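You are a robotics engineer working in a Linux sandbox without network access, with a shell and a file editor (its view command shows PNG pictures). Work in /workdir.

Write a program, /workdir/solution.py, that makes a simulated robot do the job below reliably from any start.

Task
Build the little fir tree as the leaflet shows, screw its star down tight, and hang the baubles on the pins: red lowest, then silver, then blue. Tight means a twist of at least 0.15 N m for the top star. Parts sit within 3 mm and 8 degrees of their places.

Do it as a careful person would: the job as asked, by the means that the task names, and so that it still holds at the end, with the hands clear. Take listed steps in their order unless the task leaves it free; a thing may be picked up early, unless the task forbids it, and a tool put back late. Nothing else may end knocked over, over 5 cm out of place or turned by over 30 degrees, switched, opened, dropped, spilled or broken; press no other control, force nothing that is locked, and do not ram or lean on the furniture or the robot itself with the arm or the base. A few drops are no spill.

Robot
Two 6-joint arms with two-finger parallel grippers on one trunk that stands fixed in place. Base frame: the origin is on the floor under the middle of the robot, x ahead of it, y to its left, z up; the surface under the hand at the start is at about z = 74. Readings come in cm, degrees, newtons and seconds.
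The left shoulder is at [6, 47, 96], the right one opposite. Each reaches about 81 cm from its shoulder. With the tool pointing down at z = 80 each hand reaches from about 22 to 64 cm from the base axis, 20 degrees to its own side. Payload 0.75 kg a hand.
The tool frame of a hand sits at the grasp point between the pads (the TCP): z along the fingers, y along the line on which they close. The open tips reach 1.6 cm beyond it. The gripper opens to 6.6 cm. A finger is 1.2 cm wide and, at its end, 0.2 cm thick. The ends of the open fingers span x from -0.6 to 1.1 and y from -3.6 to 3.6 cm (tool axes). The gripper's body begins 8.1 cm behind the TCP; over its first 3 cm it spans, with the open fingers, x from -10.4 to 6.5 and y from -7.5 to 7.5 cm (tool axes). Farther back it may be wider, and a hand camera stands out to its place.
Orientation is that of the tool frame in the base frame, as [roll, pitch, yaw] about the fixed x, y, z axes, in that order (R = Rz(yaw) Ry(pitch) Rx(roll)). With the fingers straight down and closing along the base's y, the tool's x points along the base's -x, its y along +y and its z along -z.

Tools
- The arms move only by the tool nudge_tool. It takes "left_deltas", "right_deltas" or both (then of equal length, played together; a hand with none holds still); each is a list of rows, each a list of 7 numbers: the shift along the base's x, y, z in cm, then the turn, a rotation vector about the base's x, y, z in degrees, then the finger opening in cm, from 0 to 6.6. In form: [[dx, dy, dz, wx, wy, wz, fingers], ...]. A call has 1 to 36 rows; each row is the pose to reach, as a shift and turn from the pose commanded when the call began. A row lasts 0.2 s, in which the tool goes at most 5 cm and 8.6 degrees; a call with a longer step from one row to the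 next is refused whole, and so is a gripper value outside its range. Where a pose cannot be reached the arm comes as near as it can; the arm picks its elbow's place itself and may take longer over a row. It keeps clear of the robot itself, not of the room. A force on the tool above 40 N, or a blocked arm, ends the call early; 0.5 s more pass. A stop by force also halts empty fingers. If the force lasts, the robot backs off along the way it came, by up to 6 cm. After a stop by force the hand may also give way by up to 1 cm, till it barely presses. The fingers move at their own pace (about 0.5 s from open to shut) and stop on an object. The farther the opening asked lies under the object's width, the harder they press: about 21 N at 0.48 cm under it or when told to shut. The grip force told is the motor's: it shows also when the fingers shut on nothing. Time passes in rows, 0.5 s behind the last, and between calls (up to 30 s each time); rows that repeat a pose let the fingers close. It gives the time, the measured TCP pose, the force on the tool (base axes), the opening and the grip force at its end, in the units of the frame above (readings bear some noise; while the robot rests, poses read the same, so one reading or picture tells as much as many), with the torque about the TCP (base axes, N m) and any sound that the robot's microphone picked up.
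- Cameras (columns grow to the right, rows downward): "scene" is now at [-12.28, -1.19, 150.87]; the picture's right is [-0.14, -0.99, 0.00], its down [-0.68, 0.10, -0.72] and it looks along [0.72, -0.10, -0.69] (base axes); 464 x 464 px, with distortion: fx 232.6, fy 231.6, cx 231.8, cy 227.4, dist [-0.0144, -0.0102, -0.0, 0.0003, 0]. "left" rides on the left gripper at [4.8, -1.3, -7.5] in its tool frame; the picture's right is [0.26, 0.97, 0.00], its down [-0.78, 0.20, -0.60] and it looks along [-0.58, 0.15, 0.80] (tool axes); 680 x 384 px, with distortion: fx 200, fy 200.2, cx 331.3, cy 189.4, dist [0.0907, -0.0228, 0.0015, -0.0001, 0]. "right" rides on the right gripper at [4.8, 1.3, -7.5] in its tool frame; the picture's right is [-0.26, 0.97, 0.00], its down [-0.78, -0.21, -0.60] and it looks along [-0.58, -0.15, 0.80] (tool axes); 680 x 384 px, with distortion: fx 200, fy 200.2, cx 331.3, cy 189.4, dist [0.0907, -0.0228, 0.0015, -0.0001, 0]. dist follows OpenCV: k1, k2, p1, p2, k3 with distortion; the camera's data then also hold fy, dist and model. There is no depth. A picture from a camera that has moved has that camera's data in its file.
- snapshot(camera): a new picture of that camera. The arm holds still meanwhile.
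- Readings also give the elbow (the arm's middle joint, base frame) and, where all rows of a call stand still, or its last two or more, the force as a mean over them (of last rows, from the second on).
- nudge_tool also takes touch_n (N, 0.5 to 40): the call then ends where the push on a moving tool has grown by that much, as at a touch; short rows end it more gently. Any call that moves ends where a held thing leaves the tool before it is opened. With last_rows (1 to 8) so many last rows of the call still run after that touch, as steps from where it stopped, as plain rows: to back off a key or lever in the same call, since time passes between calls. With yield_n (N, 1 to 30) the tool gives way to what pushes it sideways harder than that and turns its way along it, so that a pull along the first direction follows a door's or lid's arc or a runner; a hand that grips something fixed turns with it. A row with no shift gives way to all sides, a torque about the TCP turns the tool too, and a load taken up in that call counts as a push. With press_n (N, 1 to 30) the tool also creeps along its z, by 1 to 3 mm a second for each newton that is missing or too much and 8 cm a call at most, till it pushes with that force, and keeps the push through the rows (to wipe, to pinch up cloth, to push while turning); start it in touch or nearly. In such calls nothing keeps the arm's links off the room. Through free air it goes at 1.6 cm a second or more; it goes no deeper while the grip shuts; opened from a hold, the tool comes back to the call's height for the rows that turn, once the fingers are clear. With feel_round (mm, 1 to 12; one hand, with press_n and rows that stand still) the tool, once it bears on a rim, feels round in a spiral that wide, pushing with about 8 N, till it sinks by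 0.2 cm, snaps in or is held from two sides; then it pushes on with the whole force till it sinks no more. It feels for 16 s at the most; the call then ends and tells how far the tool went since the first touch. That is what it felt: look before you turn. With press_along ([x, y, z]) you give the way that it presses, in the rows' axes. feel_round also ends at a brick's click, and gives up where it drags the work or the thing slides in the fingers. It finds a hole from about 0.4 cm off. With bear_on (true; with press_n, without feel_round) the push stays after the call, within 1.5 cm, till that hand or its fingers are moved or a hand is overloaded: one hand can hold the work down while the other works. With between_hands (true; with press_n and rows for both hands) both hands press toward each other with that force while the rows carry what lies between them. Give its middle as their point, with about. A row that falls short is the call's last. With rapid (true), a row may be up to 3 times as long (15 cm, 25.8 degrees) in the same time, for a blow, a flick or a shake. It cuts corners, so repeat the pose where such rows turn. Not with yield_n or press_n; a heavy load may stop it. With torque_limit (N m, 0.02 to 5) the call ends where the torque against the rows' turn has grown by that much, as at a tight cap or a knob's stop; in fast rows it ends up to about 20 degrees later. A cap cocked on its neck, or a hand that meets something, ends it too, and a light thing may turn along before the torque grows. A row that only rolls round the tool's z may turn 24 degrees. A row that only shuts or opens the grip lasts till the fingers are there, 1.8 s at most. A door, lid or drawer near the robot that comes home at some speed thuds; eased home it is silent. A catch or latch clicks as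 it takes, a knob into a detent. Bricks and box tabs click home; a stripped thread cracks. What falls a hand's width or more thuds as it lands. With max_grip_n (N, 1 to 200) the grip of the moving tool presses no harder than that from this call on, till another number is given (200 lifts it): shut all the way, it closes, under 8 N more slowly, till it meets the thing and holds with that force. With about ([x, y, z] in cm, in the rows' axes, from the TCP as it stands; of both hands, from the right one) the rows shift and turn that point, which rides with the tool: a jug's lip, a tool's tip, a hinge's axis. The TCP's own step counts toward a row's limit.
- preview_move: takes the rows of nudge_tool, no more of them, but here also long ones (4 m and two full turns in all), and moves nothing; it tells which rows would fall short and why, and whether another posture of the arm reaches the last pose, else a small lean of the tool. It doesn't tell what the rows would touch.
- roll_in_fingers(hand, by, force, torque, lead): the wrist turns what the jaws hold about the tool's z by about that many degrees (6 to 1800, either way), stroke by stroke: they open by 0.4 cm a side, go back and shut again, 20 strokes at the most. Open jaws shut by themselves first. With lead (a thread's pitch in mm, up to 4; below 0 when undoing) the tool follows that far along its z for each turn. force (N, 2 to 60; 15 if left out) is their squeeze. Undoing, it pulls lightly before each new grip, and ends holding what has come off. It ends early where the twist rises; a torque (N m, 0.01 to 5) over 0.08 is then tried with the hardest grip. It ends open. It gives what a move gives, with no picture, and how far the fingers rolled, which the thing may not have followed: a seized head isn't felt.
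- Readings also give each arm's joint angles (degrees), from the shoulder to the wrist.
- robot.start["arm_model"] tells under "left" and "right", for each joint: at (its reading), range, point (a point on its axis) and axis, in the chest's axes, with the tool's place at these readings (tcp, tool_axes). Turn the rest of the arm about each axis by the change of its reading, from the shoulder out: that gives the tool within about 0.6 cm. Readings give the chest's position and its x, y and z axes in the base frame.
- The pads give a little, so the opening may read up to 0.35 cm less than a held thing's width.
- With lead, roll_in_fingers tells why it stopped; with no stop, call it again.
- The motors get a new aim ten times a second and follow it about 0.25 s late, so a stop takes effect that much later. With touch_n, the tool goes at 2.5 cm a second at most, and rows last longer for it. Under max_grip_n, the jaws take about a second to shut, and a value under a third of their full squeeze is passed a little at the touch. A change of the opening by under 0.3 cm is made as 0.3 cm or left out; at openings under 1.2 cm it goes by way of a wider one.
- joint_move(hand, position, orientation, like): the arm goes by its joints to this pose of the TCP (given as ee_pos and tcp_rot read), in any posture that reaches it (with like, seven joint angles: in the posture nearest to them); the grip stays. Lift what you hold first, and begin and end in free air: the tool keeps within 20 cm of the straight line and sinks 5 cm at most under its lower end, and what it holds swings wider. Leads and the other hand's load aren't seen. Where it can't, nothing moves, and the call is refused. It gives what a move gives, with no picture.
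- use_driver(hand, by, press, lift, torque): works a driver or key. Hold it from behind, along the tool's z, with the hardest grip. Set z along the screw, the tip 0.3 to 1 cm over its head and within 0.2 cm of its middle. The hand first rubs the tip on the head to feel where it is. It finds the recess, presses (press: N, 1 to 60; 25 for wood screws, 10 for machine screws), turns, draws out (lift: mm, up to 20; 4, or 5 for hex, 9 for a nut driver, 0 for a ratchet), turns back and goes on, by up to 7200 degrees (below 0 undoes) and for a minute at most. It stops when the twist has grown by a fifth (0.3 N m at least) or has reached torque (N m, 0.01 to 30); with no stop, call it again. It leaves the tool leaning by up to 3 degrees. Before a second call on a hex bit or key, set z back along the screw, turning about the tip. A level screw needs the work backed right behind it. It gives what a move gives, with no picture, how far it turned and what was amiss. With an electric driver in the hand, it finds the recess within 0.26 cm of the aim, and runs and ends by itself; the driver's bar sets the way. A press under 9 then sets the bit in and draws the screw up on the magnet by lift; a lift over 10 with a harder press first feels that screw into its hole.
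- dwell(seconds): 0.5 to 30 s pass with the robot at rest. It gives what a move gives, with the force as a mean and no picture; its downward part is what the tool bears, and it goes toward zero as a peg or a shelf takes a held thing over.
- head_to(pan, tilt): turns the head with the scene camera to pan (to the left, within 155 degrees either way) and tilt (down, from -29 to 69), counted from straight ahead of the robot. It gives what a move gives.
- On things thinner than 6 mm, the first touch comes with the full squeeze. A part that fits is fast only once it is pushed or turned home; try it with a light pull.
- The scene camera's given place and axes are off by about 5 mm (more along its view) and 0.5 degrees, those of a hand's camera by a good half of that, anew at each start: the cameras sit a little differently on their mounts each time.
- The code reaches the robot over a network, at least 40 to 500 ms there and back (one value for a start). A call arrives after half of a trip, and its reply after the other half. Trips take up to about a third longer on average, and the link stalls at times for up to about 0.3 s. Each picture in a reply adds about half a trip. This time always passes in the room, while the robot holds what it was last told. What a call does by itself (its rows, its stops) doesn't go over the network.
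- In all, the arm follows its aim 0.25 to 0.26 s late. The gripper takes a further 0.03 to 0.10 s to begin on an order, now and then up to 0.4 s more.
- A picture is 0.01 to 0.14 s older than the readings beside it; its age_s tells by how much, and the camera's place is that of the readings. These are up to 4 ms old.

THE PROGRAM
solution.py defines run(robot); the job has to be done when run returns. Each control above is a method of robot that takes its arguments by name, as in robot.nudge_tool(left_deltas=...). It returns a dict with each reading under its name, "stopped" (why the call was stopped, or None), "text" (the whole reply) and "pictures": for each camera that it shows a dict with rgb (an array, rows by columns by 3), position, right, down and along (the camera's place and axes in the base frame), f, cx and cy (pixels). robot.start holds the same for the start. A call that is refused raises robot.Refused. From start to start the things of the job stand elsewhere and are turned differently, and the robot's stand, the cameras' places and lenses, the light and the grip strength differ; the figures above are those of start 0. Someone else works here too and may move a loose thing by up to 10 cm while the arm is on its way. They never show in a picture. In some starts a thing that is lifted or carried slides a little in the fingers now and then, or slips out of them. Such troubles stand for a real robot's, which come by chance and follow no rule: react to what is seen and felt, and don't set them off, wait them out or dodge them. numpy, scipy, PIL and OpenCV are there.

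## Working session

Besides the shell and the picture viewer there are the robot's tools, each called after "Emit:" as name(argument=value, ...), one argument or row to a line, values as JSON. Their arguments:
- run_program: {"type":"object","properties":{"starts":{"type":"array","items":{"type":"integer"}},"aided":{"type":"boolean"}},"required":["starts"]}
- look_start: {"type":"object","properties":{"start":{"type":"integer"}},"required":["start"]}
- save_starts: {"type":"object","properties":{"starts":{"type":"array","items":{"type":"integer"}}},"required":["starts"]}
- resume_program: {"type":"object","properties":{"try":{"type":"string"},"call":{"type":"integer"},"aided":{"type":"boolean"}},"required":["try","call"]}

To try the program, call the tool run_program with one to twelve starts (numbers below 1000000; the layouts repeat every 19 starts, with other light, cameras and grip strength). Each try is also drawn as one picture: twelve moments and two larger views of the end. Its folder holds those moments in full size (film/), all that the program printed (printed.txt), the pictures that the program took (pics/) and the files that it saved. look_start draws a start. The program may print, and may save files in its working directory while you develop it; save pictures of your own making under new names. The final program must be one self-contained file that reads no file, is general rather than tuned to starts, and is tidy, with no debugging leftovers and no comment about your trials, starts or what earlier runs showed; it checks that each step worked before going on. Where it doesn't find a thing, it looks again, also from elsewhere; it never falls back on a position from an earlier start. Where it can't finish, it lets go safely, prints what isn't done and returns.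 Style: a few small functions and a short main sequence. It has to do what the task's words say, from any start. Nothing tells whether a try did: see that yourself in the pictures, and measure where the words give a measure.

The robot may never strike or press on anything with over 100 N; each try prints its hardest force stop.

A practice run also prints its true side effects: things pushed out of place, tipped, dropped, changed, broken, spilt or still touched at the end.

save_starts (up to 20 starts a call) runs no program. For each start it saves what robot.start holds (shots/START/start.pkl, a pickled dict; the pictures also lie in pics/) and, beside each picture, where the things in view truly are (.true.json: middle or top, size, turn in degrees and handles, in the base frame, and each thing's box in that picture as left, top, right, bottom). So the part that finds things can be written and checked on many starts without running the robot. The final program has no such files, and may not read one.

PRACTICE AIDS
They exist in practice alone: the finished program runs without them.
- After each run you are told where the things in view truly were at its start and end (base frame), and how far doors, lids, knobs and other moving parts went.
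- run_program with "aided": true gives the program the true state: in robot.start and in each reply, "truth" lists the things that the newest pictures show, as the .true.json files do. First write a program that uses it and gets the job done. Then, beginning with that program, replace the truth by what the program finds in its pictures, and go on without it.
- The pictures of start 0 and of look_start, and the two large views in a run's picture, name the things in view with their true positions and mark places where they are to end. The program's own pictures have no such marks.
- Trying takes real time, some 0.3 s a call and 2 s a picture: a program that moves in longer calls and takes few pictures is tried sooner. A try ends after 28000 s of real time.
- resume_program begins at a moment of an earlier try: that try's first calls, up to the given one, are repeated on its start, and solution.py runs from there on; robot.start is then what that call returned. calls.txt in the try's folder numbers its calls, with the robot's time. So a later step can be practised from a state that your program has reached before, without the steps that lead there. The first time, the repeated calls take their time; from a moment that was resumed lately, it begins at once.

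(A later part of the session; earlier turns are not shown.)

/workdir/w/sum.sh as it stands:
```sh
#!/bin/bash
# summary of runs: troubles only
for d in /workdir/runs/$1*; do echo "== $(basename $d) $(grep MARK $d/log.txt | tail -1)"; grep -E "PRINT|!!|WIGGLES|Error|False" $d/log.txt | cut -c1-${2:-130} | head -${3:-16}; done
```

```bash
cd /workdir; cat w/src/80_job.py
```

```text
# ----------------------------------------------------------------- the job

def survey(room):
    """Calibrates the arms and finds the furniture and the parts."""
    for arm in room.arms:
        arm.jump(arm.rest)
    room.stand = Part(STAND, upright(spot_pot(room)))
    room.parts = [room.stand]
    room.solids = FIXTURES + UNSURVEYED
    room.keep_out = with_radius(raised(room.stand.pose, 10, 13)[:, :3, 3], 8.0)
    views = sweep(room)
    for arm in room.arms:
        park(room, *room.arms)
        room.stand.put(upright(spot_pot(room)))
        room.keep_out = with_radius(raised(room.stand.pose, 9, 12, 15, 18)[:, :3, 3], 3.0)
        views += glances(room, arm, place(room.stand.pose) + 12 * Z, 4, 19.0, 42.0)
    park(room, *room.arms)
    calibrate(room.arms, views)
    for arm in room.arms:
        balance(arm, [view for view in views if view.arm is arm])
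    room.solids, room.keep_out = list(FIXTURES), np.zeros((0, 4))
    map_furniture(room, views)
    refit_tree(room, views[-8:])
    add_found(room, room.floor_near(0 * X, 99), views, POSSIBLE)


def move_stand(room):
    """Sets the stand where both arms reach the whole tree."""
    stand, target = room.stand, WorkSpot(room, STAND)
    for part in room.on(None):
        if ball_gap(part.balls, with_radius(between(place(stand.pose), [36, 3, TABLE], 1.0), 7.5)) < 0:
            put_aside(room, part)
    find_tree(room, room.arms[1])
    stand.put(upright(place(stand.pose), target.YAW + wrap(heading(stand.pose[:3, 0]) - target.YAW, 90)))
    park(room, *room.arms)
    arm = min(room.arms, key=lambda arm: cost_of(plan_move, room, arm, stand, target)[1])
    views = look_at_tree(room, arm)
    take(room, arm, stand, STAND.grip, plan_move(room, arm, stand, target)[0], views)
    try:
        arm.line(shift(2.5 * Z) @ arm.pose_at(arm.goal), step=1.2)
        arm.line(*plan_way(room, arm, stand, target)[0] @ inverse(stand.seat), step=1.0)
    finally:
        let_go(stand, target, None)
        stand.put(upright([*place(stand.pose)[:2], TABLE], heading(stand.pose[:3, 0])))
    room.spot = place(stand.pose)
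    look_at_tree(room, arm)
    if room.stand_astray():
        raise Trouble('the stand is not where it was set')


def sink(part, pose, enough):
    """Lowers the part towards this pose, wiggling it where it catches; tells whether it got below the height `enough`."""
    arm, phase = part.base, np.linspace(0, 4 * np.pi, 17)
    swing = np.c_[np.cos(phase), np.sin(phase), np.zeros((17, 3)), 20 * np.sin(1.5 * phase)]
    arm.line(pose @ inverse(part.seat), step=0.4)
    for size in (0.1, 0.18, 0.26, 0.34):
        if part.pose[2, 3] > enough:
            if part.pose[2, 3] - part.kind.rise < TABLE + POST - 0.4:
                arm.grip(0, force=6)    # a light grip lets the part line up with the post
            arm.line(*moved(pose, size * swing) @ inverse(part.seat), pose @ inverse(part.seat))
    return part.pose[2, 3] < enough


def slide_on(room, target):
    """Fetches the next part and slides it down the post."""
    part = fetch(room, target)
    arm = part.base
    look_at_tree(room, arm)
    way = present(room, part, target)
    top, end = way[0, 2, 3] - 1.5, way[-1, 2, 3]
    shoulder = top - (STUD - POST) - 1.2
    stops = top - 1.2, *np.linspace(shoulder, min(shoulder, end), 1 + int(max(shoulder - end + 2.4, 0) / 2.5))
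    with way_back(arm, way[0] @ inverse(part.seat)):
        for stop in stops:
            if not sink(part, shift((stop - end) * Z) @ way[-1], max(stop + 0.6, top - target.entry + 0.25)):
                break
        if part.pose[2, 3] > top - 0.6 or length((place(part.pose) - place(room.stand.pose))[:2]) > 0.55:
            raise Trouble(f'the {part.kind.name} does not go onto the post')
    arm.line(arm.pose)
    let_go(part, target, room.stand)


def height_on_post(room, target, views):
    """Finds the part on the post; returns how far above its seat it is, or None if it isn't there."""
    part, seat = target.part, place(room.stand.pose @ target.seat)
    poses = raised(shift(seat - place(part.pose)) @ part.pose, *np.arange(0, target.entry, 0.15))
    pose = poses[np.argmax(part.kind.shown(poses, views, 1) + 0.05 * (np.arange(len(poses)) == 0))]
    part.put(fit(part.kind.shape, pose, views, (0.2, 0.2, 0.3, 3, 3, 5), reach=0.3), room.stand)
    return part.pose[2, 3] - seat[2] if part.kind.shown(part.pose, views) > 0.33 else None


def stack(room, target):
    """Puts the next part on the post and checks its seat."""
    if not target.part:
        if room.stand_astray() and len(room.stacked) < 6 and not room.held():
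            with contextlib.suppress(Trouble):
                move_stand(room)
        slide_on(room, target)
    part, arm = target.part, target.arm
    views = glances(room, arm, place(room.stand.pose @ target.seat), rise=35.0)
    height = height_on_post(room, target, views)
    if height is None or height > 0.3:
        views = find_tree(room, arm) + glances(room, arm, place(room.stand.pose @ target.seat), rise=35.0)
        height = height_on_post(room, target, views)
    if height is None:
        target.part = None
        search_round(room, part)
        raise Trouble(f'the {part.kind.name} is not on the post')
    if height > 0.3:
        take(room, arm, part, target.grip, target.grasp, views)
        target.part = None
        arm.line(shift((target.entry + 1.5 - height) * Z) @ arm.pose_at(arm.goal), step=0.8)
        raise Trouble(f'the {part.kind.name} stuck on the post')
    part.seat = upright(place(target.seat), heading(part.seat[:3, 0]))
    room.stacked.append(part)


# ---------------------------------------------------------------- the star

TIGHT_TWIST = 0.21      # N m as read, which includes the wrist's own friction
LAST_ROLL = 150


def start_star(room, target):
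    """Fetches the star, dabs it about until the stud is in its hole, and gives it a first turn."""
    star = fetch(room, target)
    arm = star.base
    look_at_tree(room, arm, STUD - 1)
    present(room, star, target)
    views = second_opinion(room, star, place(room.stand.pose) + (STUD + 1) * Z, rise=15.0)
    if views:
        refit_tree(room, views)
    tip = upright(place(room.stand.pose) + (STUD + STAR_FOOT) * Z, heading(star.pose[:3, 0]))
    grasp = inverse(star.seat)
    with way_back(arm, arm.pose):
        for offset in np.r_[[0 * X], circle(0.13, 0, 6), [0 * X], circle(0.26, 0, 12)]:
            arm.line(*raised(shift(offset) @ tip, 0.5, 0.2, -0.75) @ grasp, step=0.25)
            if star.pose[2, 3] < tip[2, 3] - 0.35:
                break
            arm.line(shift(offset + 0.5 * Z) @ tip @ grasp, step=0.4)
        else:
            raise Trouble('the star does not go onto the stud')
    try:
        arm.line(*upright([*place(star.pose)[:2], tip[2, 3] - 1.25], heading(tip[:3, 0]) + target.TURNS) @ grasp)
        arm.line(arm.pose)
    finally:
        let_go(star, target, room.stand)


def look_at_star(room, star):
    """Finds the star on the tree. Returns the arm that looked, its views, and the star's height above its seat or None."""
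    for _ in range(2):
        arm = min(room.arms, key=lambda arm: length(arm.shoulder - place(star.pose)))
        park(room, arm.partner)
        views = look_at_tree(room, arm, STUD)
        seat = place(room.stand.pose) + (POT + 2 * sum(kind.rise for kind in STACK) + STAR_FOOT) * Z
        poses = raised(upright(seat, np.arange(0, 180, 4)), 0, 0.25, 0.5).reshape(-1, 4, 4)
        pose = fit(STAR.shape, poses[STAR.shown(poses, views, 1).argmax()], views, (0.2, 0.2, 0.3, 1, 1, 5), reach=0.3)
        if STAR.shown(pose, views) > 0.35:
            star.put(upright(place(pose), heading(pose[:3, 0])), room.stand)
            return arm, views, pose[2, 3] - seat[2]
    return arm, views, None


def screw(arm, star):
    """Turns the held star down, half a turn at a time, until it resists. Pressing keeps the stand from turning too soon."""
    axis, grasp = shift(place(star.pose)), shift(-place(star.pose)) @ arm.pose
    start, end = 0.0, arm.roll(arm.pose) - LAST_ROLL

    def turned(yaw, press=0.0):
        return shift(-press * Z) @ axis @ spin(2, yaw) @ grasp

    def resists(yaw):
        arm.line(turned(yaw, 1.0))
        return arm.torque[2] > TIGHT_TWIST

    for _ in range(14):
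        for yaw in np.linspace(start, end, int((start - end) / 20) + 2):
            if resists(yaw) and resists(yaw - 8):
                return
        axis, start = shift(-0.05 * Z) @ axis, end + 180
        arm.line(turned(end), step=0.5)
        arm.grip(OPEN)
        arm.line(*turned(np.linspace(end, start, 7)))
        close_on(arm, star, BY_PLATE)
    raise Trouble('the star does not get tight')


@contextlib.contextmanager
def holding_star(room, target, arm, views):
    """Holds the star that is on the tree, with the wrist ready for a clockwise turn."""
    star, grasps = target.part, BY_PLATE.grasps(np.array([[0, 0, 0, 0.5], [0.5, 0, 0, 0.5]]))
    take(room, arm, star, BY_PLATE, grasps[np.abs(arm.roll(star.pose @ grasps) + 70).argmin()], views)
    try:
        yield
        arm.line(arm.pose)
    finally:
        let_go(star, target, room.stand)


def crown(room, target):
    """Screws the star down tight and checks its seat."""
    if not target.part:
        start_star(room, target)
    star = target.part
    arm, views, height = look_at_star(room, star)
    if height is None:
        target.part = None
        search_round(room, star)
        raise Trouble('the star is not on the stud')
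    with holding_star(room, target, arm, views):
        screw(arm, star)
    height = look_at_star(room, star)[2]
    if height is None or height > 0.25:
        raise Trouble('the star is not down on the top bough')


def turn_tree(room, top, degrees):
    """Turns the whole tree clockwise by its tight star. Pauses on the way rock the baubles down to the roots of their pins."""
    while degrees > 10:
        arm, views, _ = look_at_star(room, top.part)
        with holding_star(room, top, arm, views):
            axis, before = shift(place(top.part.pose)), room.stand.pose
            stroke = min(degrees, LAST_ROLL - arm.roll(arm.pose))
            yaws = np.linspace(0, -stroke, int(stroke / 5.4) + 2)
            arm.line(*axis @ spin(2, yaws.repeat(2)) @ inverse(axis) @ arm.pose)
            room.stand.put(before @ spin(2, -stroke))
        look_at_tree(room, arm, 13, 20.0, 50.0)
        degrees -= stroke


# ------------------------------------------------------------- the baubles

PULL = 1.0


def refit_pin(room, target, views):
    """Corrects the tree's pose from views of the target's pin; tells whether they show it."""
    bough = target.bough
    shape = bough.kind.shape[length(carry(bough.pose, bough.kind.shape[:, :3]) - place(target.root)) < 5]
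    shifts = shift(grid(*3 * [np.linspace(-0.5, 0.5, 5)]))
    guess = best_of(shape, shifts[:, None] @ bough.pose @ spin(2, np.arange(-12, 12.1, 1.5)), views, 1)
    pose = fit(shape, guess, views, (0.3, 0.3, 0.3, 0.3, 0.3, 2), reach=0.25)
    found = evidence(shape, pose, views)[0] > 0.37
    if found:
        room.stand.put(pose @ inverse(bough.seat))
    return found


def look_at_pin(room, arm, target, count=2, drop=0.0):
    """Measures the pin's place with the arm that is to work on it; returns the views."""
    for _ in range(2):
        views = glances(room, arm, place(target.root) - drop * Z, count, rise=35.0)
        if refit_pin(room, target, views):
            return views
        find_tree(room, arm)
    raise Trouble('the pin is not to be seen')


def easiest_turn(room, target):
    """Chooses the pin; returns by how much the tree should turn so that the next bauble is easily hung there."""
    part = loose_parts(room, target.kind)[0]
    arm, start, options = nearer_arm(room, place(part.pose)), room.stand.pose, []
    target.choose_end(arm)
    facing = heading(target.root[:3, 0]) - heading(arm.shoulder - place(start))
    for degrees in np.r_[0, np.sort((facing + np.array([-55, -10, 30])) % 360)]:
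        room.stand.put(start @ spin(2, -degrees))
        options.append((cost_of(plan_move, room, arm, part, target)[1] + 0.3 * (degrees > 0), degrees))
        if options[-1][0] < 1.2:
            break
    room.stand.put(start)
    return min(options)[1]


def check_ring(room, part, target, views):
    """Measures ring and pin anew, if possible with the free hand too; returns the ring's place counted from the pin's root."""
    more = second_opinion(room, part, place(part.pose @ shift(RING * Z)), rise=35.0)
    if more:
        refit_pin(room, target, views + more)
    else:
        feel(part.base, part)
    return place(inverse(target.root) @ part.pose @ shift(RING * Z))


def caught(arm):
    """Tells whether something holds the hand back in a light pull downwards."""
    start, height = arm.pose_at(arm.goal), arm.pose[2, 3]
    arm.line(shift(-PULL * Z) @ start, step=0.4)
    sunk = height - arm.pose[2, 3]
    arm.line(start, step=0.4)
    return sunk < 0.75 * PULL


def hang_on(room, target, top):
    """Fetches a bauble and slips its ring over the pin."""
    if not room.held():
        turn_tree(room, top, easiest_turn(room, target))
    part = fetch(room, target)
    arm = part.base
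    views = look_at_pin(room, arm, target)
    present(room, part, target)
    check_ring(room, part, target, views)
    way = approach(room, part, target)
    with way_back(arm, arm.pose):
        arm.line(*way[:3] @ inverse(part.seat), step=0.4)
        ring = check_ring(room, part, target, views)
        if abs(ring[0] - 0.7) > 0.6 or length(ring[1:]) > 0.7:
            raise Trouble(f'the ring of the {part.kind.name} missed the pin')
        arm.line(shift(target.root[:3, :3] @ (target.WAY[-1] - ring)) @ arm.pose, step=0.4)
        if not caught(arm):
            raise Trouble(f'the ring of the {part.kind.name} is not round the pin')
    let_go(part, target, room.stand)


def hangs(room, target, views):
    """Tells whether the views show the target's bauble hanging from its pin."""
    part = target.part
    below = upright(carry(target.root, 0.3 * X[None])[0] - (RING + 0.5) * Z, heading(target.root[:3, 0]))
    part.put(search(part.kind, below, views, (0.5, 0.5, 0.3, 6, 6, 25)), room.stand)
    return merit(part.kind, part.pose, views) > 0.2


def decorate(room, target, top):
    """Hangs a bauble on the pin, if it has none, and checks that it is there."""
    if not target.part:
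        hang_on(room, target, top)
    arm = nearer_arm(room, place(target.root))
    park(room, arm.partner)
    if not any(hangs(room, target, look_at_pin(room, arm, target, count, drop=1.2)) for count in (2, 4)):
        part, target.part = target.part, None
        search_round(room, part)
        raise Trouble(f'the {target.kind.name} does not hang on its pin')


def hangs_square(room, target, top):
    """Checks the pin's bauble; tells whether its ring lies flat against the bough's end."""
    decorate(room, target, top)
    pose = inverse(target.bough.pose) @ target.part.pose
    return abs(pose[0, 3]) < target.bough.kind.reach + 0.35 and abs(wrap(heading(pose[:3, 0]), 180)) < 6


def straighten(room, pins, top):
    """Rocks the baubles into their places and checks them all, if need be twice."""
    if all(pin.part for pin in pins):
        turn_tree(room, top, 120)
    for pin in pins:
        if not any(hangs_square(room, pin, top) for _ in range(2)):
            raise Trouble(f'a {pin.kind.name} hangs askew')


# ------------------------------------------------------- the main sequence

def recover(room, afresh):
    """Searches for what has slipped out of the fingers; to start afresh, lays down what they still hold."""
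    part = room.held()
    if part:
        part.base.grip(0)
        if part.base.width < 0.3:
            part.base.grip(OPEN)
            part.put(part.pose)
            search_round(room, part)
        elif afresh:
            lay_down(room, part)


def attempt(room, step, *arguments, tries=12):
    """Does a step of the job, again if need be; tells whether it worked."""
    for failures in range(tries):
        try:
            if failures:
                recover(room, afresh=failures % 3 == 0)
            step(room, *arguments)
            return True
        except (Trouble, ValueError, room.robot.Refused) as trouble:
            print(trouble)
    return False


def stand_back(room):
    """Lays down what the hands still hold and takes them clear."""
    recover(room, afresh=True)
    park(room, *room.arms)


def job(room):
    """The steps in their order, each as its words, its function and that function's arguments."""
    top, pins = OnStud(room, STAR), [OnPin(room, tier) for tier in (0, 0, 1, 1, 2, 2)]
    return [('find the parts', survey), ('set the stand within reach', move_stand),
            *[(f'put the {kind.name} on the post', stack, OnPost(room, level)) for level, kind in enumerate(STACK)],
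            ('screw the star down', crown, top),
            *[(f'hang a {pin.kind.name}', decorate, pin, top) for pin in pins],
            ('straighten the baubles', straighten, pins, top)]


def run(robot):
    room = Room(robot)
    steps = job(room)
    while steps and attempt(room, *steps[0][1:]):
        steps.pop(0)
    attempt(room, stand_back, tries=3)
    print('Not done: ' + ', '.join(step[0] for step in steps) if steps else 'The tree is built and decorated.')
```

Emit:
run_program(
  starts=[72,73,74,75,76,77,78,79],
)

```text
start 72: the program ran to its end; ended at 2449 s after 947 calls; force stops 0; side effects: none; picture: runs/033_start72/film.png
truly, at the start (base frame, cm): tree stand middle [52.7, 4.3, 83.9], turned -55.0 degrees; trunk sleeve middle [49.6, -26.7, 76.1], turned 49.0 degrees; longest bough middle [42.9, 29.2, 76.2], turned -89.0 degrees; spacer bead middle [30.2, -27.7, 75.7], turned 114.0 degrees; long bough middle [58.7, 37.6, 75.1], turned 96.0 degrees; spacer bead middle [44.3, -28.2, 75.7], turned -168.0 degrees; medium bough middle [37.4, 29.1, 76.2], turned -89.0 degrees; spacer bead middle [40.7, -41.4, 75.7], turned 131.0 degrees; short bough middle [48.4, 29.3, 76.1], turned -89.0 degrees; spacer bead middle [43.8, -34.1, 75.7], turned 132.0 degrees; shortest bough middle [31.9, 29.0, 76.1], turned -89.0 degrees; red ring bauble middle [58.4, -30.1, 77.1], turned 45.0 degrees; red ring bauble middle [51.6, -38.5, 77.1], turned -96.0 degrees; silver ring bauble middle [35.6, -38.6, 77.1], turned -144.0 degrees; silver ring bauble middle [50.8, -18.3, 77.1], turned 48.0 degrees; blue ring bauble middle [43.1, -13.1, 74.9], turned 66.0 degrees
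truly, at the end (base frame, cm): tree stand middle [37.3, 5.1, 83.9], turned -176.0 degrees; trunk sleeve middle [37.3, 5.1, 79.3], turned 23.0 degrees; longest bough middle [37.3, 5.1, 81.2], turned -176.0 degrees; spacer bead middle [37.3, 5.1, 82.5], turned 106.0 degrees; long bough middle [37.3, 5.1, 84.0], turned 94.0 degrees; spacer bead middle [37.3, 5.1, 85.3], turned -41.0 degrees; medium bough middle [37.3, 5.1, 86.8], turned -177.0 degrees; short bough middle [37.3, 5.1, 89.5], turned 91.0 degrees; shortest bough middle [37.3, 5.1, 92.3], turned 179.0 degrees; red ring bauble middle [26.7, 4.4, 79.2], turned 4.0 degrees; silver ring bauble middle [36.7, 14.1, 82.0], turned 94.0 degrees; silver ring bauble middle [37.9, -3.9, 82.0], turned 94.0 degrees; blue ring bauble middle [29.9, 4.7, 84.9], turned 3.0 degrees; top star middle [37.3, 5.1, 95.3], turned -101.0 degrees; parts board middle [42.9, 29.2, 74.8], turned -89.0 degrees; parts board middle [44.4, -31.0, 74.8], turned -90.0 degrees

start 73: the program ran to its end; ended at 2218 s after 944 calls; force stops 0; side effects: none; picture: runs/033_start73/film.png
truly, at the start (base frame, cm): tree stand middle [39.6, 0.1, 83.9], turned 124.0 degrees; trunk sleeve middle [53.2, -19.9, 76.1], turned -136.0 degrees; longest bough middle [42.2, 23.6, 76.2], turned -92.0 degrees; spacer bead middle [53.6, -47.9, 74.9], turned -33.0 degrees; long bough middle [53.2, 23.3, 76.2], turned -92.0 degrees; spacer bead middle [44.0, -34.4, 75.7], turned -104.0 degrees; medium bough middle [36.7, 23.7, 76.2], turned -92.0 degrees; spacer bead middle [62.3, -22.1, 75.3], turned 0.0 degrees; short bough middle [47.7, 23.4, 76.1], turned -92.0 degrees; spacer bead middle [58.6, -42.5, 75.7], turned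 133.0 degrees; shortest bough middle [31.2, 23.9, 76.1], turned -92.0 degrees; red ring bauble middle [24.4, -22.2, 74.7], turned 11.0 degrees; red ring bauble middle [39.1, -19.2, 77.1], turned -62.0 degrees; silver ring bauble middle [29.9, -39.3, 77.1], turned 148.0 degrees; silver ring bauble middle [41.3, -42.9, 77.1], turned -74.0 degrees; blue ring bauble middle [50.2, -32.7, 77.1], turned 170.0 degrees
truly, at the end (base frame, cm): tree stand middle [35.1, 4.2, 83.9], turned 0.0 degrees; trunk sleeve middle [35.1, 4.2, 79.3], turned -130.0 degrees; longest bough middle [35.1, 4.2, 81.2], turned -179.0 degrees; long bough middle [35.1, 4.2, 84.0], turned 91.0 degrees; spacer bead middle [35.1, 4.2, 85.3], turned 150.0 degrees; medium bough middle [35.1, 4.2, 86.8], turned 178.0 degrees; spacer bead middle [35.1, 4.2, 82.5], turned 142.0 degrees; short bough middle [35.1, 4.2, 89.5], turned 87.0 degrees; spacer bead middle [35.1, 4.2, 88.1], turned 98.0 degrees; shortest bough middle [35.1, 4.2, 92.3], turned 175.0 degrees; red ring bauble middle [24.5, 4.0, 79.2], turned -179.0 degrees; silver ring bauble middle [35.3, -4.8, 82.0], turned -89.0 degrees; silver ring bauble middle [34.9, 13.2, 82.0], turned 91.0 degrees; blue ring bauble middle [27.7, 4.5, 84.8], turned -2.0 degrees; top star middle [35.1, 4.2, 95.3], turned -105.0 degrees; parts board middle [44.5, -31.0, 74.8], turned -90.0 degrees

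start 74: the program ran to its end; ended at 2397 s after 934 calls; force stops 0; side effects: none; picture: runs/033_start74/film.png
truly, at the start (base frame, cm): tree stand middle [45.2, 3.8, 83.9], turned -38.0 degrees; trunk sleeve middle [55.9, -21.9, 76.1], turned -179.0 degrees; longest bough middle [47.6, 35.1, 76.2], turned -93.0 degrees; spacer bead middle [35.3, -22.5, 75.7], turned 152.0 degrees; long bough middle [58.6, 34.4, 76.2], turned -93.0 degrees; spacer bead middle [69.0, -36.4, 74.9], turned -55.0 degrees; medium bough middle [42.1, 35.4, 76.2], turned -93.0 degrees; spacer bead middle [48.5, -43.1, 74.9], turned 36.0 degrees; short bough middle [53.1, 34.7, 76.1], turned -93.0 degrees; spacer bead middle [43.4, -9.3, 74.9], turned -32.0 degrees; shortest bough middle [36.6, 35.7, 76.1], turned -93.0 degrees; red ring bauble middle [44.3, -18.0, 76.5], turned 89.0 degrees; red ring bauble middle [39.6, -37.8, 77.1], turned 21.0 degrees; silver ring bauble middle [36.7, -16.1, 77.1], turned 163.0 degrees; silver ring bauble middle [48.6, -14.3, 77.1], turned 165.0 degrees; blue ring bauble middle [51.3, -34.3, 77.1], turned 72.0 degrees
truly, at the end (base frame, cm): tree stand middle [37.2, 5.9, 83.9], turned 70.0 degrees; trunk sleeve middle [37.2, 5.9, 79.3], turned -78.0 degrees; longest bough middle [37.2, 5.9, 81.2], turned 69.0 degrees; spacer bead middle [37.2, 5.9, 85.3], turned 127.0 degrees; long bough middle [37.2, 5.9, 84.0], turned -21.0 degrees; spacer bead middle [37.1, 5.9, 90.9], turned 77.0 degrees; medium bough middle [37.2, 5.9, 86.8], turned -111.0 degrees; spacer bead middle [37.2, 5.9, 88.1], turned 134.0 degrees; short bough middle [37.2, 5.9, 89.5], turned -23.0 degrees; spacer bead middle [37.2, 5.9, 82.5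], turned 117.0 degrees; shortest bough middle [37.2, 5.9, 92.3], turned -115.0 degrees; red ring bauble middle [40.9, 15.8, 79.2], turned -111.0 degrees; red ring bauble middle [33.4, -4.0, 79.2], turned 69.0 degrees; silver ring bauble middle [28.8, 9.1, 82.0], turned -21.0 degrees; silver ring bauble middle [45.6, 2.7, 82.0], turned -21.0 degrees; blue ring bauble middle [39.9, 12.8, 84.8], turned -111.0 degrees

start 75: the program ran to its end; ended at 2615 s after 1327 calls; force stops 0; side effects: none; picture: runs/033_start75/film.png
truly, at the start (base frame, cm): tree stand middle [39.3, 5.3, 83.9], turned 156.0 degrees; trunk sleeve middle [56.9, -15.5, 75.5], turned 179.0 degrees; longest bough middle [43.7, 32.3, 76.2], turned -85.0 degrees; spacer bead middle [51.3, -28.4, 75.7], turned 44.0 degrees; long bough middle [57.0, 38.2, 75.9], turned 113.0 degrees; spacer bead middle [34.0, -15.9, 75.2], turned 176.0 degrees; medium bough middle [38.2, 31.8, 76.2], turned -85.0 degrees; spacer bead middle [49.7, -16.4, 75.3], turned -176.0 degrees; short bough middle [49.2, 32.7, 76.1], turned -85.0 degrees; spacer bead middle [60.5, -31.8, 75.2], turned 91.0 degrees; shortest bough middle [32.7, 31.3, 76.1], turned -85.0 degrees; red ring bauble middle [46.3, -32.8, 76.1], turned 85.0 degrees; red ring bauble middle [29.1, -37.0, 77.1], turned -40.0 degrees; silver ring bauble middle [35.7, -41.2, 77.1], turned -40.0 degrees; silver ring bauble middle [39.2, -19.8, 77.1], turned -157.0 degrees; blue ring bauble middle [51.1, -40.8, 77.1], turned -83.0 degrees
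truly, at the end (base frame, cm): tree stand middle [35.6, 5.3, 83.9], turned -106.0 degrees; trunk sleeve middle [35.5, 5.3, 79.3], turned 138.0 degrees; longest bough middle [35.6, 5.3, 81.2], turned 74.0 degrees; spacer bead middle [35.6, 5.3, 88.1], turned 131.0 degrees; long bough middle [35.6, 5.3, 84.0], turned -16.0 degrees; medium bough middle [35.6, 5.3, 86.8], turned 73.0 degrees; short bough middle [35.5, 5.3, 89.5], turned -19.0 degrees; spacer bead middle [35.5, 5.2, 90.9], turned 49.0 degrees; shortest bough middle [35.6, 5.3, 92.3], turned 69.0 degrees; red ring bauble middle [51.5, -39.7, 75.8], turned -51.0 degrees; red ring bauble middle [38.6, 15.5, 79.3], turned 74.0 degrees; silver ring bauble middle [35.7, -41.2, 77.1], turned -40.0 degrees; silver ring bauble middle [39.2, -19.8, 77.1], turned -157.0 degrees; blue ring bauble middle [40.7, -43.3, 77.1], turned -163.0 degrees; top star middle [35.6, 5.3, 95.3], turned 136.0 degrees; parts board middle [43.7, 32.3, 74.8], turned -85.0 degrees

start 76: the program ran to its end; ended at 2477 s after 1049 calls; force stops 0; side effects: none; picture: runs/033_start76/film.png
truly, at the start (base frame, cm): tree stand middle [47.2, -7.3, 83.9], turned 31.0 degrees; trunk sleeve middle [62.6, -40.8, 75.5], turned 83.0 degrees; longest bough middle [44.3, 21.5, 76.2], turned -83.0 degrees; spacer bead middle [49.8, -23.8, 75.7], turned 79.0 degrees; long bough middle [57.0, 25.8, 76.0], turned 99.0 degrees; spacer bead middle [58.4, -28.5, 75.7], turned 58.0 degrees; medium bough middle [38.8, 20.9, 76.2], turned -83.0 degrees; spacer bead middle [47.6, -34.5, 75.7], turned -121.0 degrees; short bough middle [49.7, 22.2, 76.1], turned -83.0 degrees; spacer bead middle [53.0, -30.8, 75.7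], turned -49.0 degrees; shortest bough middle [33.3, 20.3, 76.1], turned -83.0 degrees; red ring bauble middle [58.2, -48.4, 77.1], turned 153.0 degrees; red ring bauble middle [47.5, -29.3, 75.7], turned -11.0 degrees; silver ring bauble middle [29.8, -40.2, 77.1], turned -146.0 degrees; silver ring bauble middle [38.2, -23.4, 77.1], turned 7.0 degrees; blue ring bauble middle [36.5, -38.3, 76.3], turned 104.0 degrees
truly, at the end (base frame, cm): tree stand middle [30.6, -0.5, 83.9], turned 12.0 degrees; trunk sleeve middle [30.6, -0.5, 79.3], turned 124.0 degrees; longest bough middle [30.6, -0.4, 81.2], turned -78.0 degrees; spacer bead middle [30.6, -0.5, 82.5], turned -171.0 degrees; long bough middle [30.6, -0.5, 84.0], turned -168.0 degrees; spacer bead middle [30.6, -0.5, 90.9], turned -59.0 degrees; medium bough middle [30.6, -0.5, 86.8], turned -80.0 degrees; spacer bead middle [30.6, -0.5, 88.1], turned -34.0 degrees; short bough middle [30.6, -0.5, 89.5], turned -171.0 degrees; spacer bead middle [30.6, -0.4, 85.3], turned 162.0 degrees; shortest bough middle [30.6, -0.5, 92.3], turned -83.0 degrees; red ring bauble middle [28.4, 9.9, 79.2], turned 102.0 degrees; red ring bauble middle [32.8, -10.8, 79.2], turned -78.0 degrees; silver ring bauble middle [21.8, -2.4, 82.1], turned 12.0 degrees; silver ring bauble middle [39.4, 1.4, 82.1], turned 12.0 degrees; blue ring bauble middle [29.3, 6.8, 84.8], turned -80.0 degrees

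start 77: the program ran to its end; ended at 2087 s after 895 calls; force stops 0; side effects: none; picture: runs/033_start77/film.png
truly, at the start (base frame, cm): tree stand middle [43.0, 5.2, 83.9], turned -147.0 degrees; trunk sleeve middle [60.7, -26.6, 75.7], turned -78.0 degrees; longest bough middle [43.1, 34.6, 76.2], turned -92.0 degrees; spacer bead middle [52.1, -30.5, 75.7], turned -116.0 degrees; long bough middle [54.1, 34.2, 76.2], turned -92.0 degrees; spacer bead middle [31.4, -22.2, 75.7], turned -89.0 degrees; medium bough middle [37.6, 34.8, 76.2], turned -92.0 degrees; spacer bead middle [50.1, -38.6, 75.7], turned -147.0 degrees; short bough middle [48.6, 34.4, 76.1], turned -92.0 degrees; spacer bead middle [43.2, -39.3, 75.7], turned 41.0 degrees; shortest bough middle [32.1, 35.0, 76.1], turned -92.0 degrees; red ring bauble middle [52.5, -12.9, 75.0], turned 136.0 degrees; red ring bauble middle [30.1, -31.1, 77.1], turned -16.0 degrees; silver ring bauble middle [36.7, -18.1, 77.1], turned 93.0 degrees; silver ring bauble middle [36.0, -42.7, 77.1], turned 73.0 degrees; blue ring bauble middle [36.3, -36.9, 76.5], turned 152.0 degrees
truly, at the end (base frame, cm): tree stand middle [35.6, 5.7, 83.9], turned 86.0 degrees; trunk sleeve middle [35.7, 5.7, 79.3], turned 148.0 degrees; longest bough middle [35.6, 5.7, 81.2], turned -3.0 degrees; spacer bead middle [35.6, 5.8, 85.3], turned -16.0 degrees; long bough middle [35.6, 5.8, 84.0], turned 86.0 degrees; spacer bead middle [35.7, 5.7, 82.5], turned 150.0 degrees; medium bough middle [35.6, 5.7, 86.8], turned 175.0 degrees; spacer bead middle [35.7, 5.8, 90.9], turned -156.0 degrees; short bough middle [35.6, 5.7, 89.5], turned 84.0 degrees; spacer bead middle [35.6, 5.8,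 88.1], turned 169.0 degrees; shortest bough middle [35.6, 5.7, 92.3], turned -8.0 degrees; red ring bauble middle [25.1, 6.4, 79.2], turned 177.0 degrees; silver ring bauble middle [35.0, -3.2, 82.0], turned -94.0 degrees; silver ring bauble middle [36.3, 14.7, 82.0], turned 86.0 degrees; blue ring bauble middle [28.3, 6.4, 84.8], turned -5.0 degrees; top star middle [35.6, 5.7, 95.3], turned -112.0 degrees

start 78: the program ran to its end; ended at 2053 s after 894 calls; force stops 0; side effects: none; picture: runs/033_start78/film.png
truly, at the start (base frame, cm): tree stand middle [36.2, 5.9, 83.9], turned 58.0 degrees; trunk sleeve middle [57.8, -18.1, 75.8], turned 85.0 degrees; longest bough middle [43.5, 30.8, 76.2], turned -84.0 degrees; spacer bead middle [45.3, -26.8, 75.7], turned -159.0 degrees; long bough middle [54.4, 32.0, 76.2], turned -84.0 degrees; spacer bead middle [44.8, -43.0, 75.7], turned 101.0 degrees; medium bough middle [38.0, 30.2, 76.2], turned -84.0 degrees; spacer bead middle [38.4, -25.4, 75.7], turned 132.0 degrees; short bough middle [48.9, 31.4, 76.1], turned -84.0 degrees; spacer bead middle [60.5, -44.4, 75.3], turned -90.0 degrees; shortest bough middle [32.5, 29.6, 76.1], turned -84.0 degrees; red ring bauble middle [31.8, -26.7, 77.1], turned 38.0 degrees; red ring bauble middle [49.2, -13.9, 75.0], turned -133.0 degrees; silver ring bauble middle [64.1, -37.6, 74.9], turned -177.0 degrees; silver ring bauble middle [41.9, -18.8, 77.1], turned 23.0 degrees; blue ring bauble middle [30.1, -31.6, 77.1], turned -150.0 degrees
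truly, at the end (base frame, cm): tree stand middle [36.0, 4.7, 83.9], turned -45.0 degrees; trunk sleeve middle [36.0, 4.7, 79.3], turned -18.0 degrees; longest bough middle [36.0, 4.8, 81.2], turned 45.0 degrees; long bough middle [36.0, 4.8, 84.0], turned 135.0 degrees; medium bough middle [36.0, 4.7, 86.8], turned -135.0 degrees; spacer bead middle [36.0, 4.8, 82.5], turned 80.0 degrees; short bough middle [36.0, 4.7, 89.5], turned 134.0 degrees; shortest bough middle [36.0, 4.7, 92.3], turned -138.0 degrees; red ring bauble middle [43.5, 12.3, 79.2], turned -135.0 degrees; red ring bauble middle [28.5, -2.8, 79.2], turned 45.0 degrees; silver ring bauble middle [29.6, 11.1, 82.0], turned -45.0 degrees; silver ring bauble middle [42.3, -1.6, 82.0], turned 135.0 degrees; blue ring bauble middle [41.2, 10.0, 84.9], turned -135.0 degrees; blue ring bauble middle [30.7, -0.5, 84.9], turned 45.0 degrees; top star middle [36.0, 4.7, 95.3], turned -50.0 degrees; parts board middle [44.5, -31.5, 74.8], turned -93.0 degrees

start 79: the program ran to its end; ended at 2066 s after 874 calls; force stops 0; side effects: none; picture: runs/033_start79/film.png
truly, at the start (base frame, cm): tree stand middle [43.0, 9.9, 83.9], turned 0.0 degrees; trunk sleeve middle [40.1, -5.1, 75.5], turned -5.0 degrees; longest bough middle [42.7, 35.2, 76.2], turned -99.0 degrees; spacer bead middle [47.4, -28.6, 75.7], turned -70.0 degrees; long bough middle [53.5, 33.4, 76.2], turned -99.0 degrees; spacer bead middle [44.9, -13.6, 75.7], turned 86.0 degrees; medium bough middle [38.8, 43.3, 76.0], turned 86.0 degrees; spacer bead middle [29.8, -27.3, 75.7], turned 150.0 degrees; short bough middle [48.1, 34.3, 76.1], turned -99.0 degrees; spacer bead middle [31.6, -34.9, 75.3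], turned 7.0 degrees; shortest bough middle [31.8, 36.9, 76.1], turned -99.0 degrees; red ring bauble middle [29.8, -18.4, 77.1], turned 149.0 degrees; red ring bauble middle [51.6, -33.8, 77.1], turned 177.0 degrees; silver ring bauble middle [37.9, -34.0, 77.1], turned -49.0 degrees; silver ring bauble middle [46.3, -33.1, 77.1], turned -8.0 degrees; blue ring bauble middle [59.5, -21.2, 77.1], turned -180.0 degrees
truly, at the end (base frame, cm): tree stand middle [37.7, 6.7, 83.9], turned 178.0 degrees; trunk sleeve middle [37.7, 6.8, 79.3], turned 62.0 degrees; longest bough middle [37.7, 6.7, 81.2], turned 178.0 degrees; spacer bead middle [37.7, 6.7, 88.1], turned -89.0 degrees; long bough middle [37.7, 6.7, 84.0], turned 88.0 degrees; spacer bead middle [37.7, 6.7, 82.5], turned -73.0 degrees; medium bough middle [37.7, 6.7, 86.8], turned 177.0 degrees; spacer bead middle [37.7, 6.7, 85.3], turned -72.0 degrees; short bough middle [37.7, 6.7, 89.5], turned 86.0 degrees; shortest bough middle [37.7, 6.7, 92.3], turned -6.0 degrees; red ring bauble middle [27.1, 7.1, 79.2], turned -2.0 degrees; silver ring bauble middle [37.3, -2.3, 82.0], turned -92.0 degrees; silver ring bauble middle [38.0, 15.6, 82.0], turned 88.0 degrees; blue ring bauble middle [30.3, 7.0, 84.9], turned 177.0 degrees; top star middle [37.7, 6.7, 95.3], turned -99.0 degrees; parts board middle [42.7, 35.2, 74.8], turned -99.0 degrees
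```

```bash
cd /workdir; w/sum.sh 033 170 30
```

```text
== 033_start72 946 2444s MARK 20 straighten cpu 306
220 540s PRINT there was no room to pick the long bough up
371 889s refit silver bauble False 0.00 [ 35.77 -38.61  76.18] [0. 0. 0. 0. 0. 0.]
947 2449s PRINT The tree is built and decorated.
== 033_start73 943 2213s MARK 20 straighten cpu 300
148 307s tree False 0.18 [35.63  3.7  74.15] -30.0 [0. 0. 0. 0.]
234 502s tree False 0.30 [35.7   3.71 73.97] -28.9 [0. 0. 0. 0.]
280 613s PRINT the right hand missed the bead
420 918s   WIGGLES 1 True 16.961863135583222 [-0.01  0.05  0.53]
423 924s   WIGGLES 2 True 16.181936744781233 [-0.02 -0.07  0.07]
944 2218s PRINT The tree is built and decorated.
== 033_start74 933 2392s MARK 20 straighten cpu 290
142 339s refit short bough False 0.23 [52.48 35.41 76.01] [0. 0. 0. 0. 0. 0.]
875 2216s square blue bauble False x0.12 yaw10
879 2224s square blue bauble False x0.12 yaw10
879 2224s PRINT a blue bauble hangs askew
903 2296s square red bauble False x0.07 yaw11
934 2397s PRINT The tree is built and decorated.
== 033_start75 1326 2611s MARK 15 FAILED decorate red bauble cpu 328
251 540s   WIGGLES 2 True 17.045726522380356 [ 0.14 -0.22  0.17]
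459 944s PRINT no star was in sight
616 1290s PRINT no room to place the red bauble
617 1292s PRINT the red bauble sits badly in the hand
618 1296s PRINT the red bauble sits badly in the hand
630 1325s refit red bauble False 0.00 [ 50.91 -30.33  77.27] [0. 0. 0. 0. 0. 0.]
641 1354s PRINT the red bauble is not where it was
741 1553s PRINT no red bauble was in sight
799 1640s PRINT no red bauble was in sight
857 1728s PRINT no red bauble was in sight
915 1816s PRINT no red bauble was in sight
973 1901s PRINT no red bauble was in sight
1015 2028s refit red bauble False 0.00 [41.62 -1.98 76.01] [0. 0. 0. 0. 0. 0.]
1025 2049s PRINT the red bauble is not where it was
1079 2128s PRINT no red bauble was in sight
1101 2202s refit red bauble False 0.00 [37.69 13.6  75.87] [0. 0. 0. 0. 0. 0.]
1111 2225s PRINT the red bauble is not where it was
1164 2301s PRINT no red bauble was in sight
1220 2382s PRINT no red bauble was in sight
1274 2462s PRINT no red bauble was in sight
1316 2586s refit red bauble False -0.00 [44.09 -0.25 76.5 ] [0. 0. 0. 0. 0. 0.]
1326 2611s PRINT the red bauble is not where it was
1327 2615s PRINT Not done: hang a red bauble, hang a silver bauble, hang a silver bauble, hang a blue bauble, hang a blue bauble, straighten the baubles
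== 033_start76 1048 2470s MARK 20 straighten cpu 337
107 238s refit sleeve False 0.08 [ 62.1  -41.25  75.47] [0. 0. 0. 0. 0. 0.]
117 257s PRINT the sleeve is not where it was
173 348s PRINT no sleeve was in sight
290 626s PRINT there was no room to pick the long bough up
312 682s   WIGGLES 4 False 18.626789947770405 [ 0.06 -0.23  1.17]
313 683s PRINT the long bough does not go onto the post
326 725s   WIGGLES 4 False 18.55017187692181 [ 0.21 -0.16  1.19]
327 726s PRINT the long bough does not go onto the post
1049 2476s PRINT The tree is built and decorated.
== 033_start77 893 2078s MARK 20 straighten cpu 281
311 672s   WIGGLES 2 True 17.074697839871867 [0.08 0.08 0.07]
895 2087s PRINT The tree is built and decorated.
== 033_start78 893 2048s MARK 20 straighten cpu 281
409 885s refit star False 0.27 [ 53.85 -30.    75.62] [0. 0. 0. 0. 0. 0.]
419 904s PRINT the star is not where it was
884 2028s square blue bauble False x0.13 yaw-6
894 2053s PRINT The tree is built and decorated.
== 033_start79 873 2058s MARK 20 straighten cpu 282
869 2048s square blue bauble False x0.10 yaw26
874 2066s PRINT The tree is built and decorated.
```

```bash
cd /workdir; for d in runs/033*; do echo $d; grep -E " pull | square " $d/log.txt | cut -c1-70 | tr '\n' ';' | cut -c1-1200; echo; done
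```

```text
runs/033_start72
594 1400s pull True 0.37 f [-3.8 -4.7 10.3];655 1583s pull True 0.10 f [-3.9 -5.7  9. ];694 1697s pull True 0.33 f [-1.1 -4.1 10.4];756 1886s pull True 0.33 f [-2.8 -3.6 13.3];833 2107s pull True 0.30 f [-3.9 -3.5  7.6];892 2271s pull True 0.10 f [-0.9  0.4  4.3];923 2363s square red bauble True x0.13 yaw1;927 2378s square red bauble True x0.11 yaw1;931 2393s square silver bauble True x0.12 yaw-3;937 2414s square silver bauble True x0.11 yaw-1;942 2432s square blue bauble True x0.12 yaw3;946 2444s square blue bauble True x0.13 yaw-0;

runs/033_start73
641 1403s pull True 0.71 f [-3.7  1.5  5.1];703 1579s pull True 0.47 f [-3.8 -1.7  7.5];744 1673s pull True 0.25 f [-4.3 -9.5 10.5];785 1774s pull True 0.38 f [-3.1 -5.4  6.2];829 1891s pull True 0.20 f [-0.9 -1.1  8.4];889 2056s pull True 0.16 f [-3.6 -2.1  7.9];919 2138s square red bauble True x0.15 yaw1;923 2151s square red bauble True x0.04 yaw-1;927 2161s square silver bauble True x0.12 yaw-6;932 2177s square silver bauble True x0.12 yaw0;938 2198s square blue bauble True x0.11 yaw-5;943 2213s square blue bauble True x0.14 yaw1;

runs/033_start74
574 1334s pull True 0.15 f [-0.2 -1.   6.6];635 1515s pull True 0.15 f [-1.1 -1.6  6.4];678 1632s pull True 0.29 f [-2.9 -6.4 12.4];743 1833s pull True 0.44 f [-2.  -2.9  8.2];785 1951s pull True 0.16 f [-6.6 -5.9  9.2];826 2060s pull True 0.56 f [0.  1.7 6.8];857 2153s square red bauble True x0.11 yaw-1;861 2169s square red bauble True x0.08 yaw-1;865 2182s square silver bauble True x0.10 yaw1;870 2199s square silver bauble True x0.12 yaw-0;875 2216s square blue bauble False x0.12 yaw10;879 2224s square blue bauble False x0.12 yaw10;903 2296s square red bauble False x0.07 yaw11;907 2306s square red bauble True x0.13 yaw-0;912 2326s square red bauble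 True x0.12 yaw3;917 2343s square silver bauble True x0.02 yaw-1;923 2362s square silver bauble True x0.14 yaw-3;928 2374s square blue bauble True x0.10 yaw1;933 2392s square blue bauble True x0.06 yaw-2;

runs/033_start75
679 1457s pull True 0.31 f [-4.2 -4.8  8.3];

runs/033_start76
713 1573s pull True 0.37 f [-6.2 -5.7 11.7];772 1734s pull True 0.65 f [-0.7 -2.7  7.6];852 1945s pull True 0.27 f [-4.9 -2.  10.3];912 2105s pull True 0.22 f [-0.3 -1.   9.2];953 2200s pull True 0.44 f [-1.5  0.2  9.1];994 2304s pull True 0.29 f [-1.3 -1.2  5.5];1024 2393s square red bauble True x0.15 yaw3;1029 2410s square red bauble True x0.16 yaw-0;1034 2422s square silver bauble True x0.10 yaw2;1038 2435s square silver bauble True x0.12 yaw-1;1043 2453s square blue bauble True x0.11 yaw2;1048 2470s square blue bauble True x0.13 yaw-1;

runs/033_start77
573 1248s pull True 0.38 f [-4.5 -3.2  4.2];635 1413s pull True 0.30 f [-4.2 -3.8  7.5];677 1508s pull True 0.47 f [-2.3 -2.3  6.7];738 1658s pull True 0.40 f [-4.6 -6.2  8.9];779 1753s pull True 0.13 f [ 1.5 -0.6  7.9];840 1920s pull True 0.38 f [-5.6 -6.6 10.4];871 2012s square red bauble True x0.11 yaw1;875 2024s square red bauble True x0.10 yaw3;879 2036s square silver bauble True x0.12 yaw-1;884 2049s square silver bauble True x0.10 yaw1;889 2065s square blue bauble True x0.07 yaw1;893 2078s square blue bauble True x0.13 yaw-0;

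runs/033_start78
588 1271s pull True 0.40 f [-4.5 -3.2  5.1];648 1424s pull True 0.22 f [-2.8 -2.3  7.6];691 1535s pull True 0.34 f [-0.9 -0.5  8. ];751 1694s pull True 0.18 f [-2.8 -1.6  9.1];791 1793s pull True 0.09 f [-0.4  0.4  7.3];835 1899s pull True 0.23 f [-2.7 -4.8 10. ];864 1972s square red bauble True x0.13 yaw2;869 1985s square red bauble True x0.08 yaw1;874 2000s square silver bauble True x0.14 yaw1;880 2017s square silver bauble True x0.12 yaw2;884 2028s square blue bauble False x0.13 yaw-6;888 2034s square blue bauble True x0.09 yaw1;893 2048s square blue bauble True x0.19 yaw3;

runs/033_start79
569 1246s pull True 0.08 f [-0.2 -2.6  6.9];630 1417s pull True 0.46 f [-0.4 -1.9  8.2];672 1519s pull True 0.36 f [0.2 3.1 8.7];714 1630s pull True 0.19 f [-4.2 -3.9  6.4];755 1729s pull True 0.30 f [1.4 1.1 6.5];816 1892s pull True 0.33 f [-2.8 -3.4  8.3];846 1978s square red bauble True x0.07 yaw0;850 1992s square red bauble True x0.10 yaw-4;854 2005s square silver bauble True x-0.11 yaw1;859 2018s square silver bauble True x0.11 yaw2;864 2034s square blue bauble True x-0.02 yaw3;869 2048s square blue bauble False x0.10 yaw26;873 2058s square blue bauble True x0.09 yaw-0;
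```

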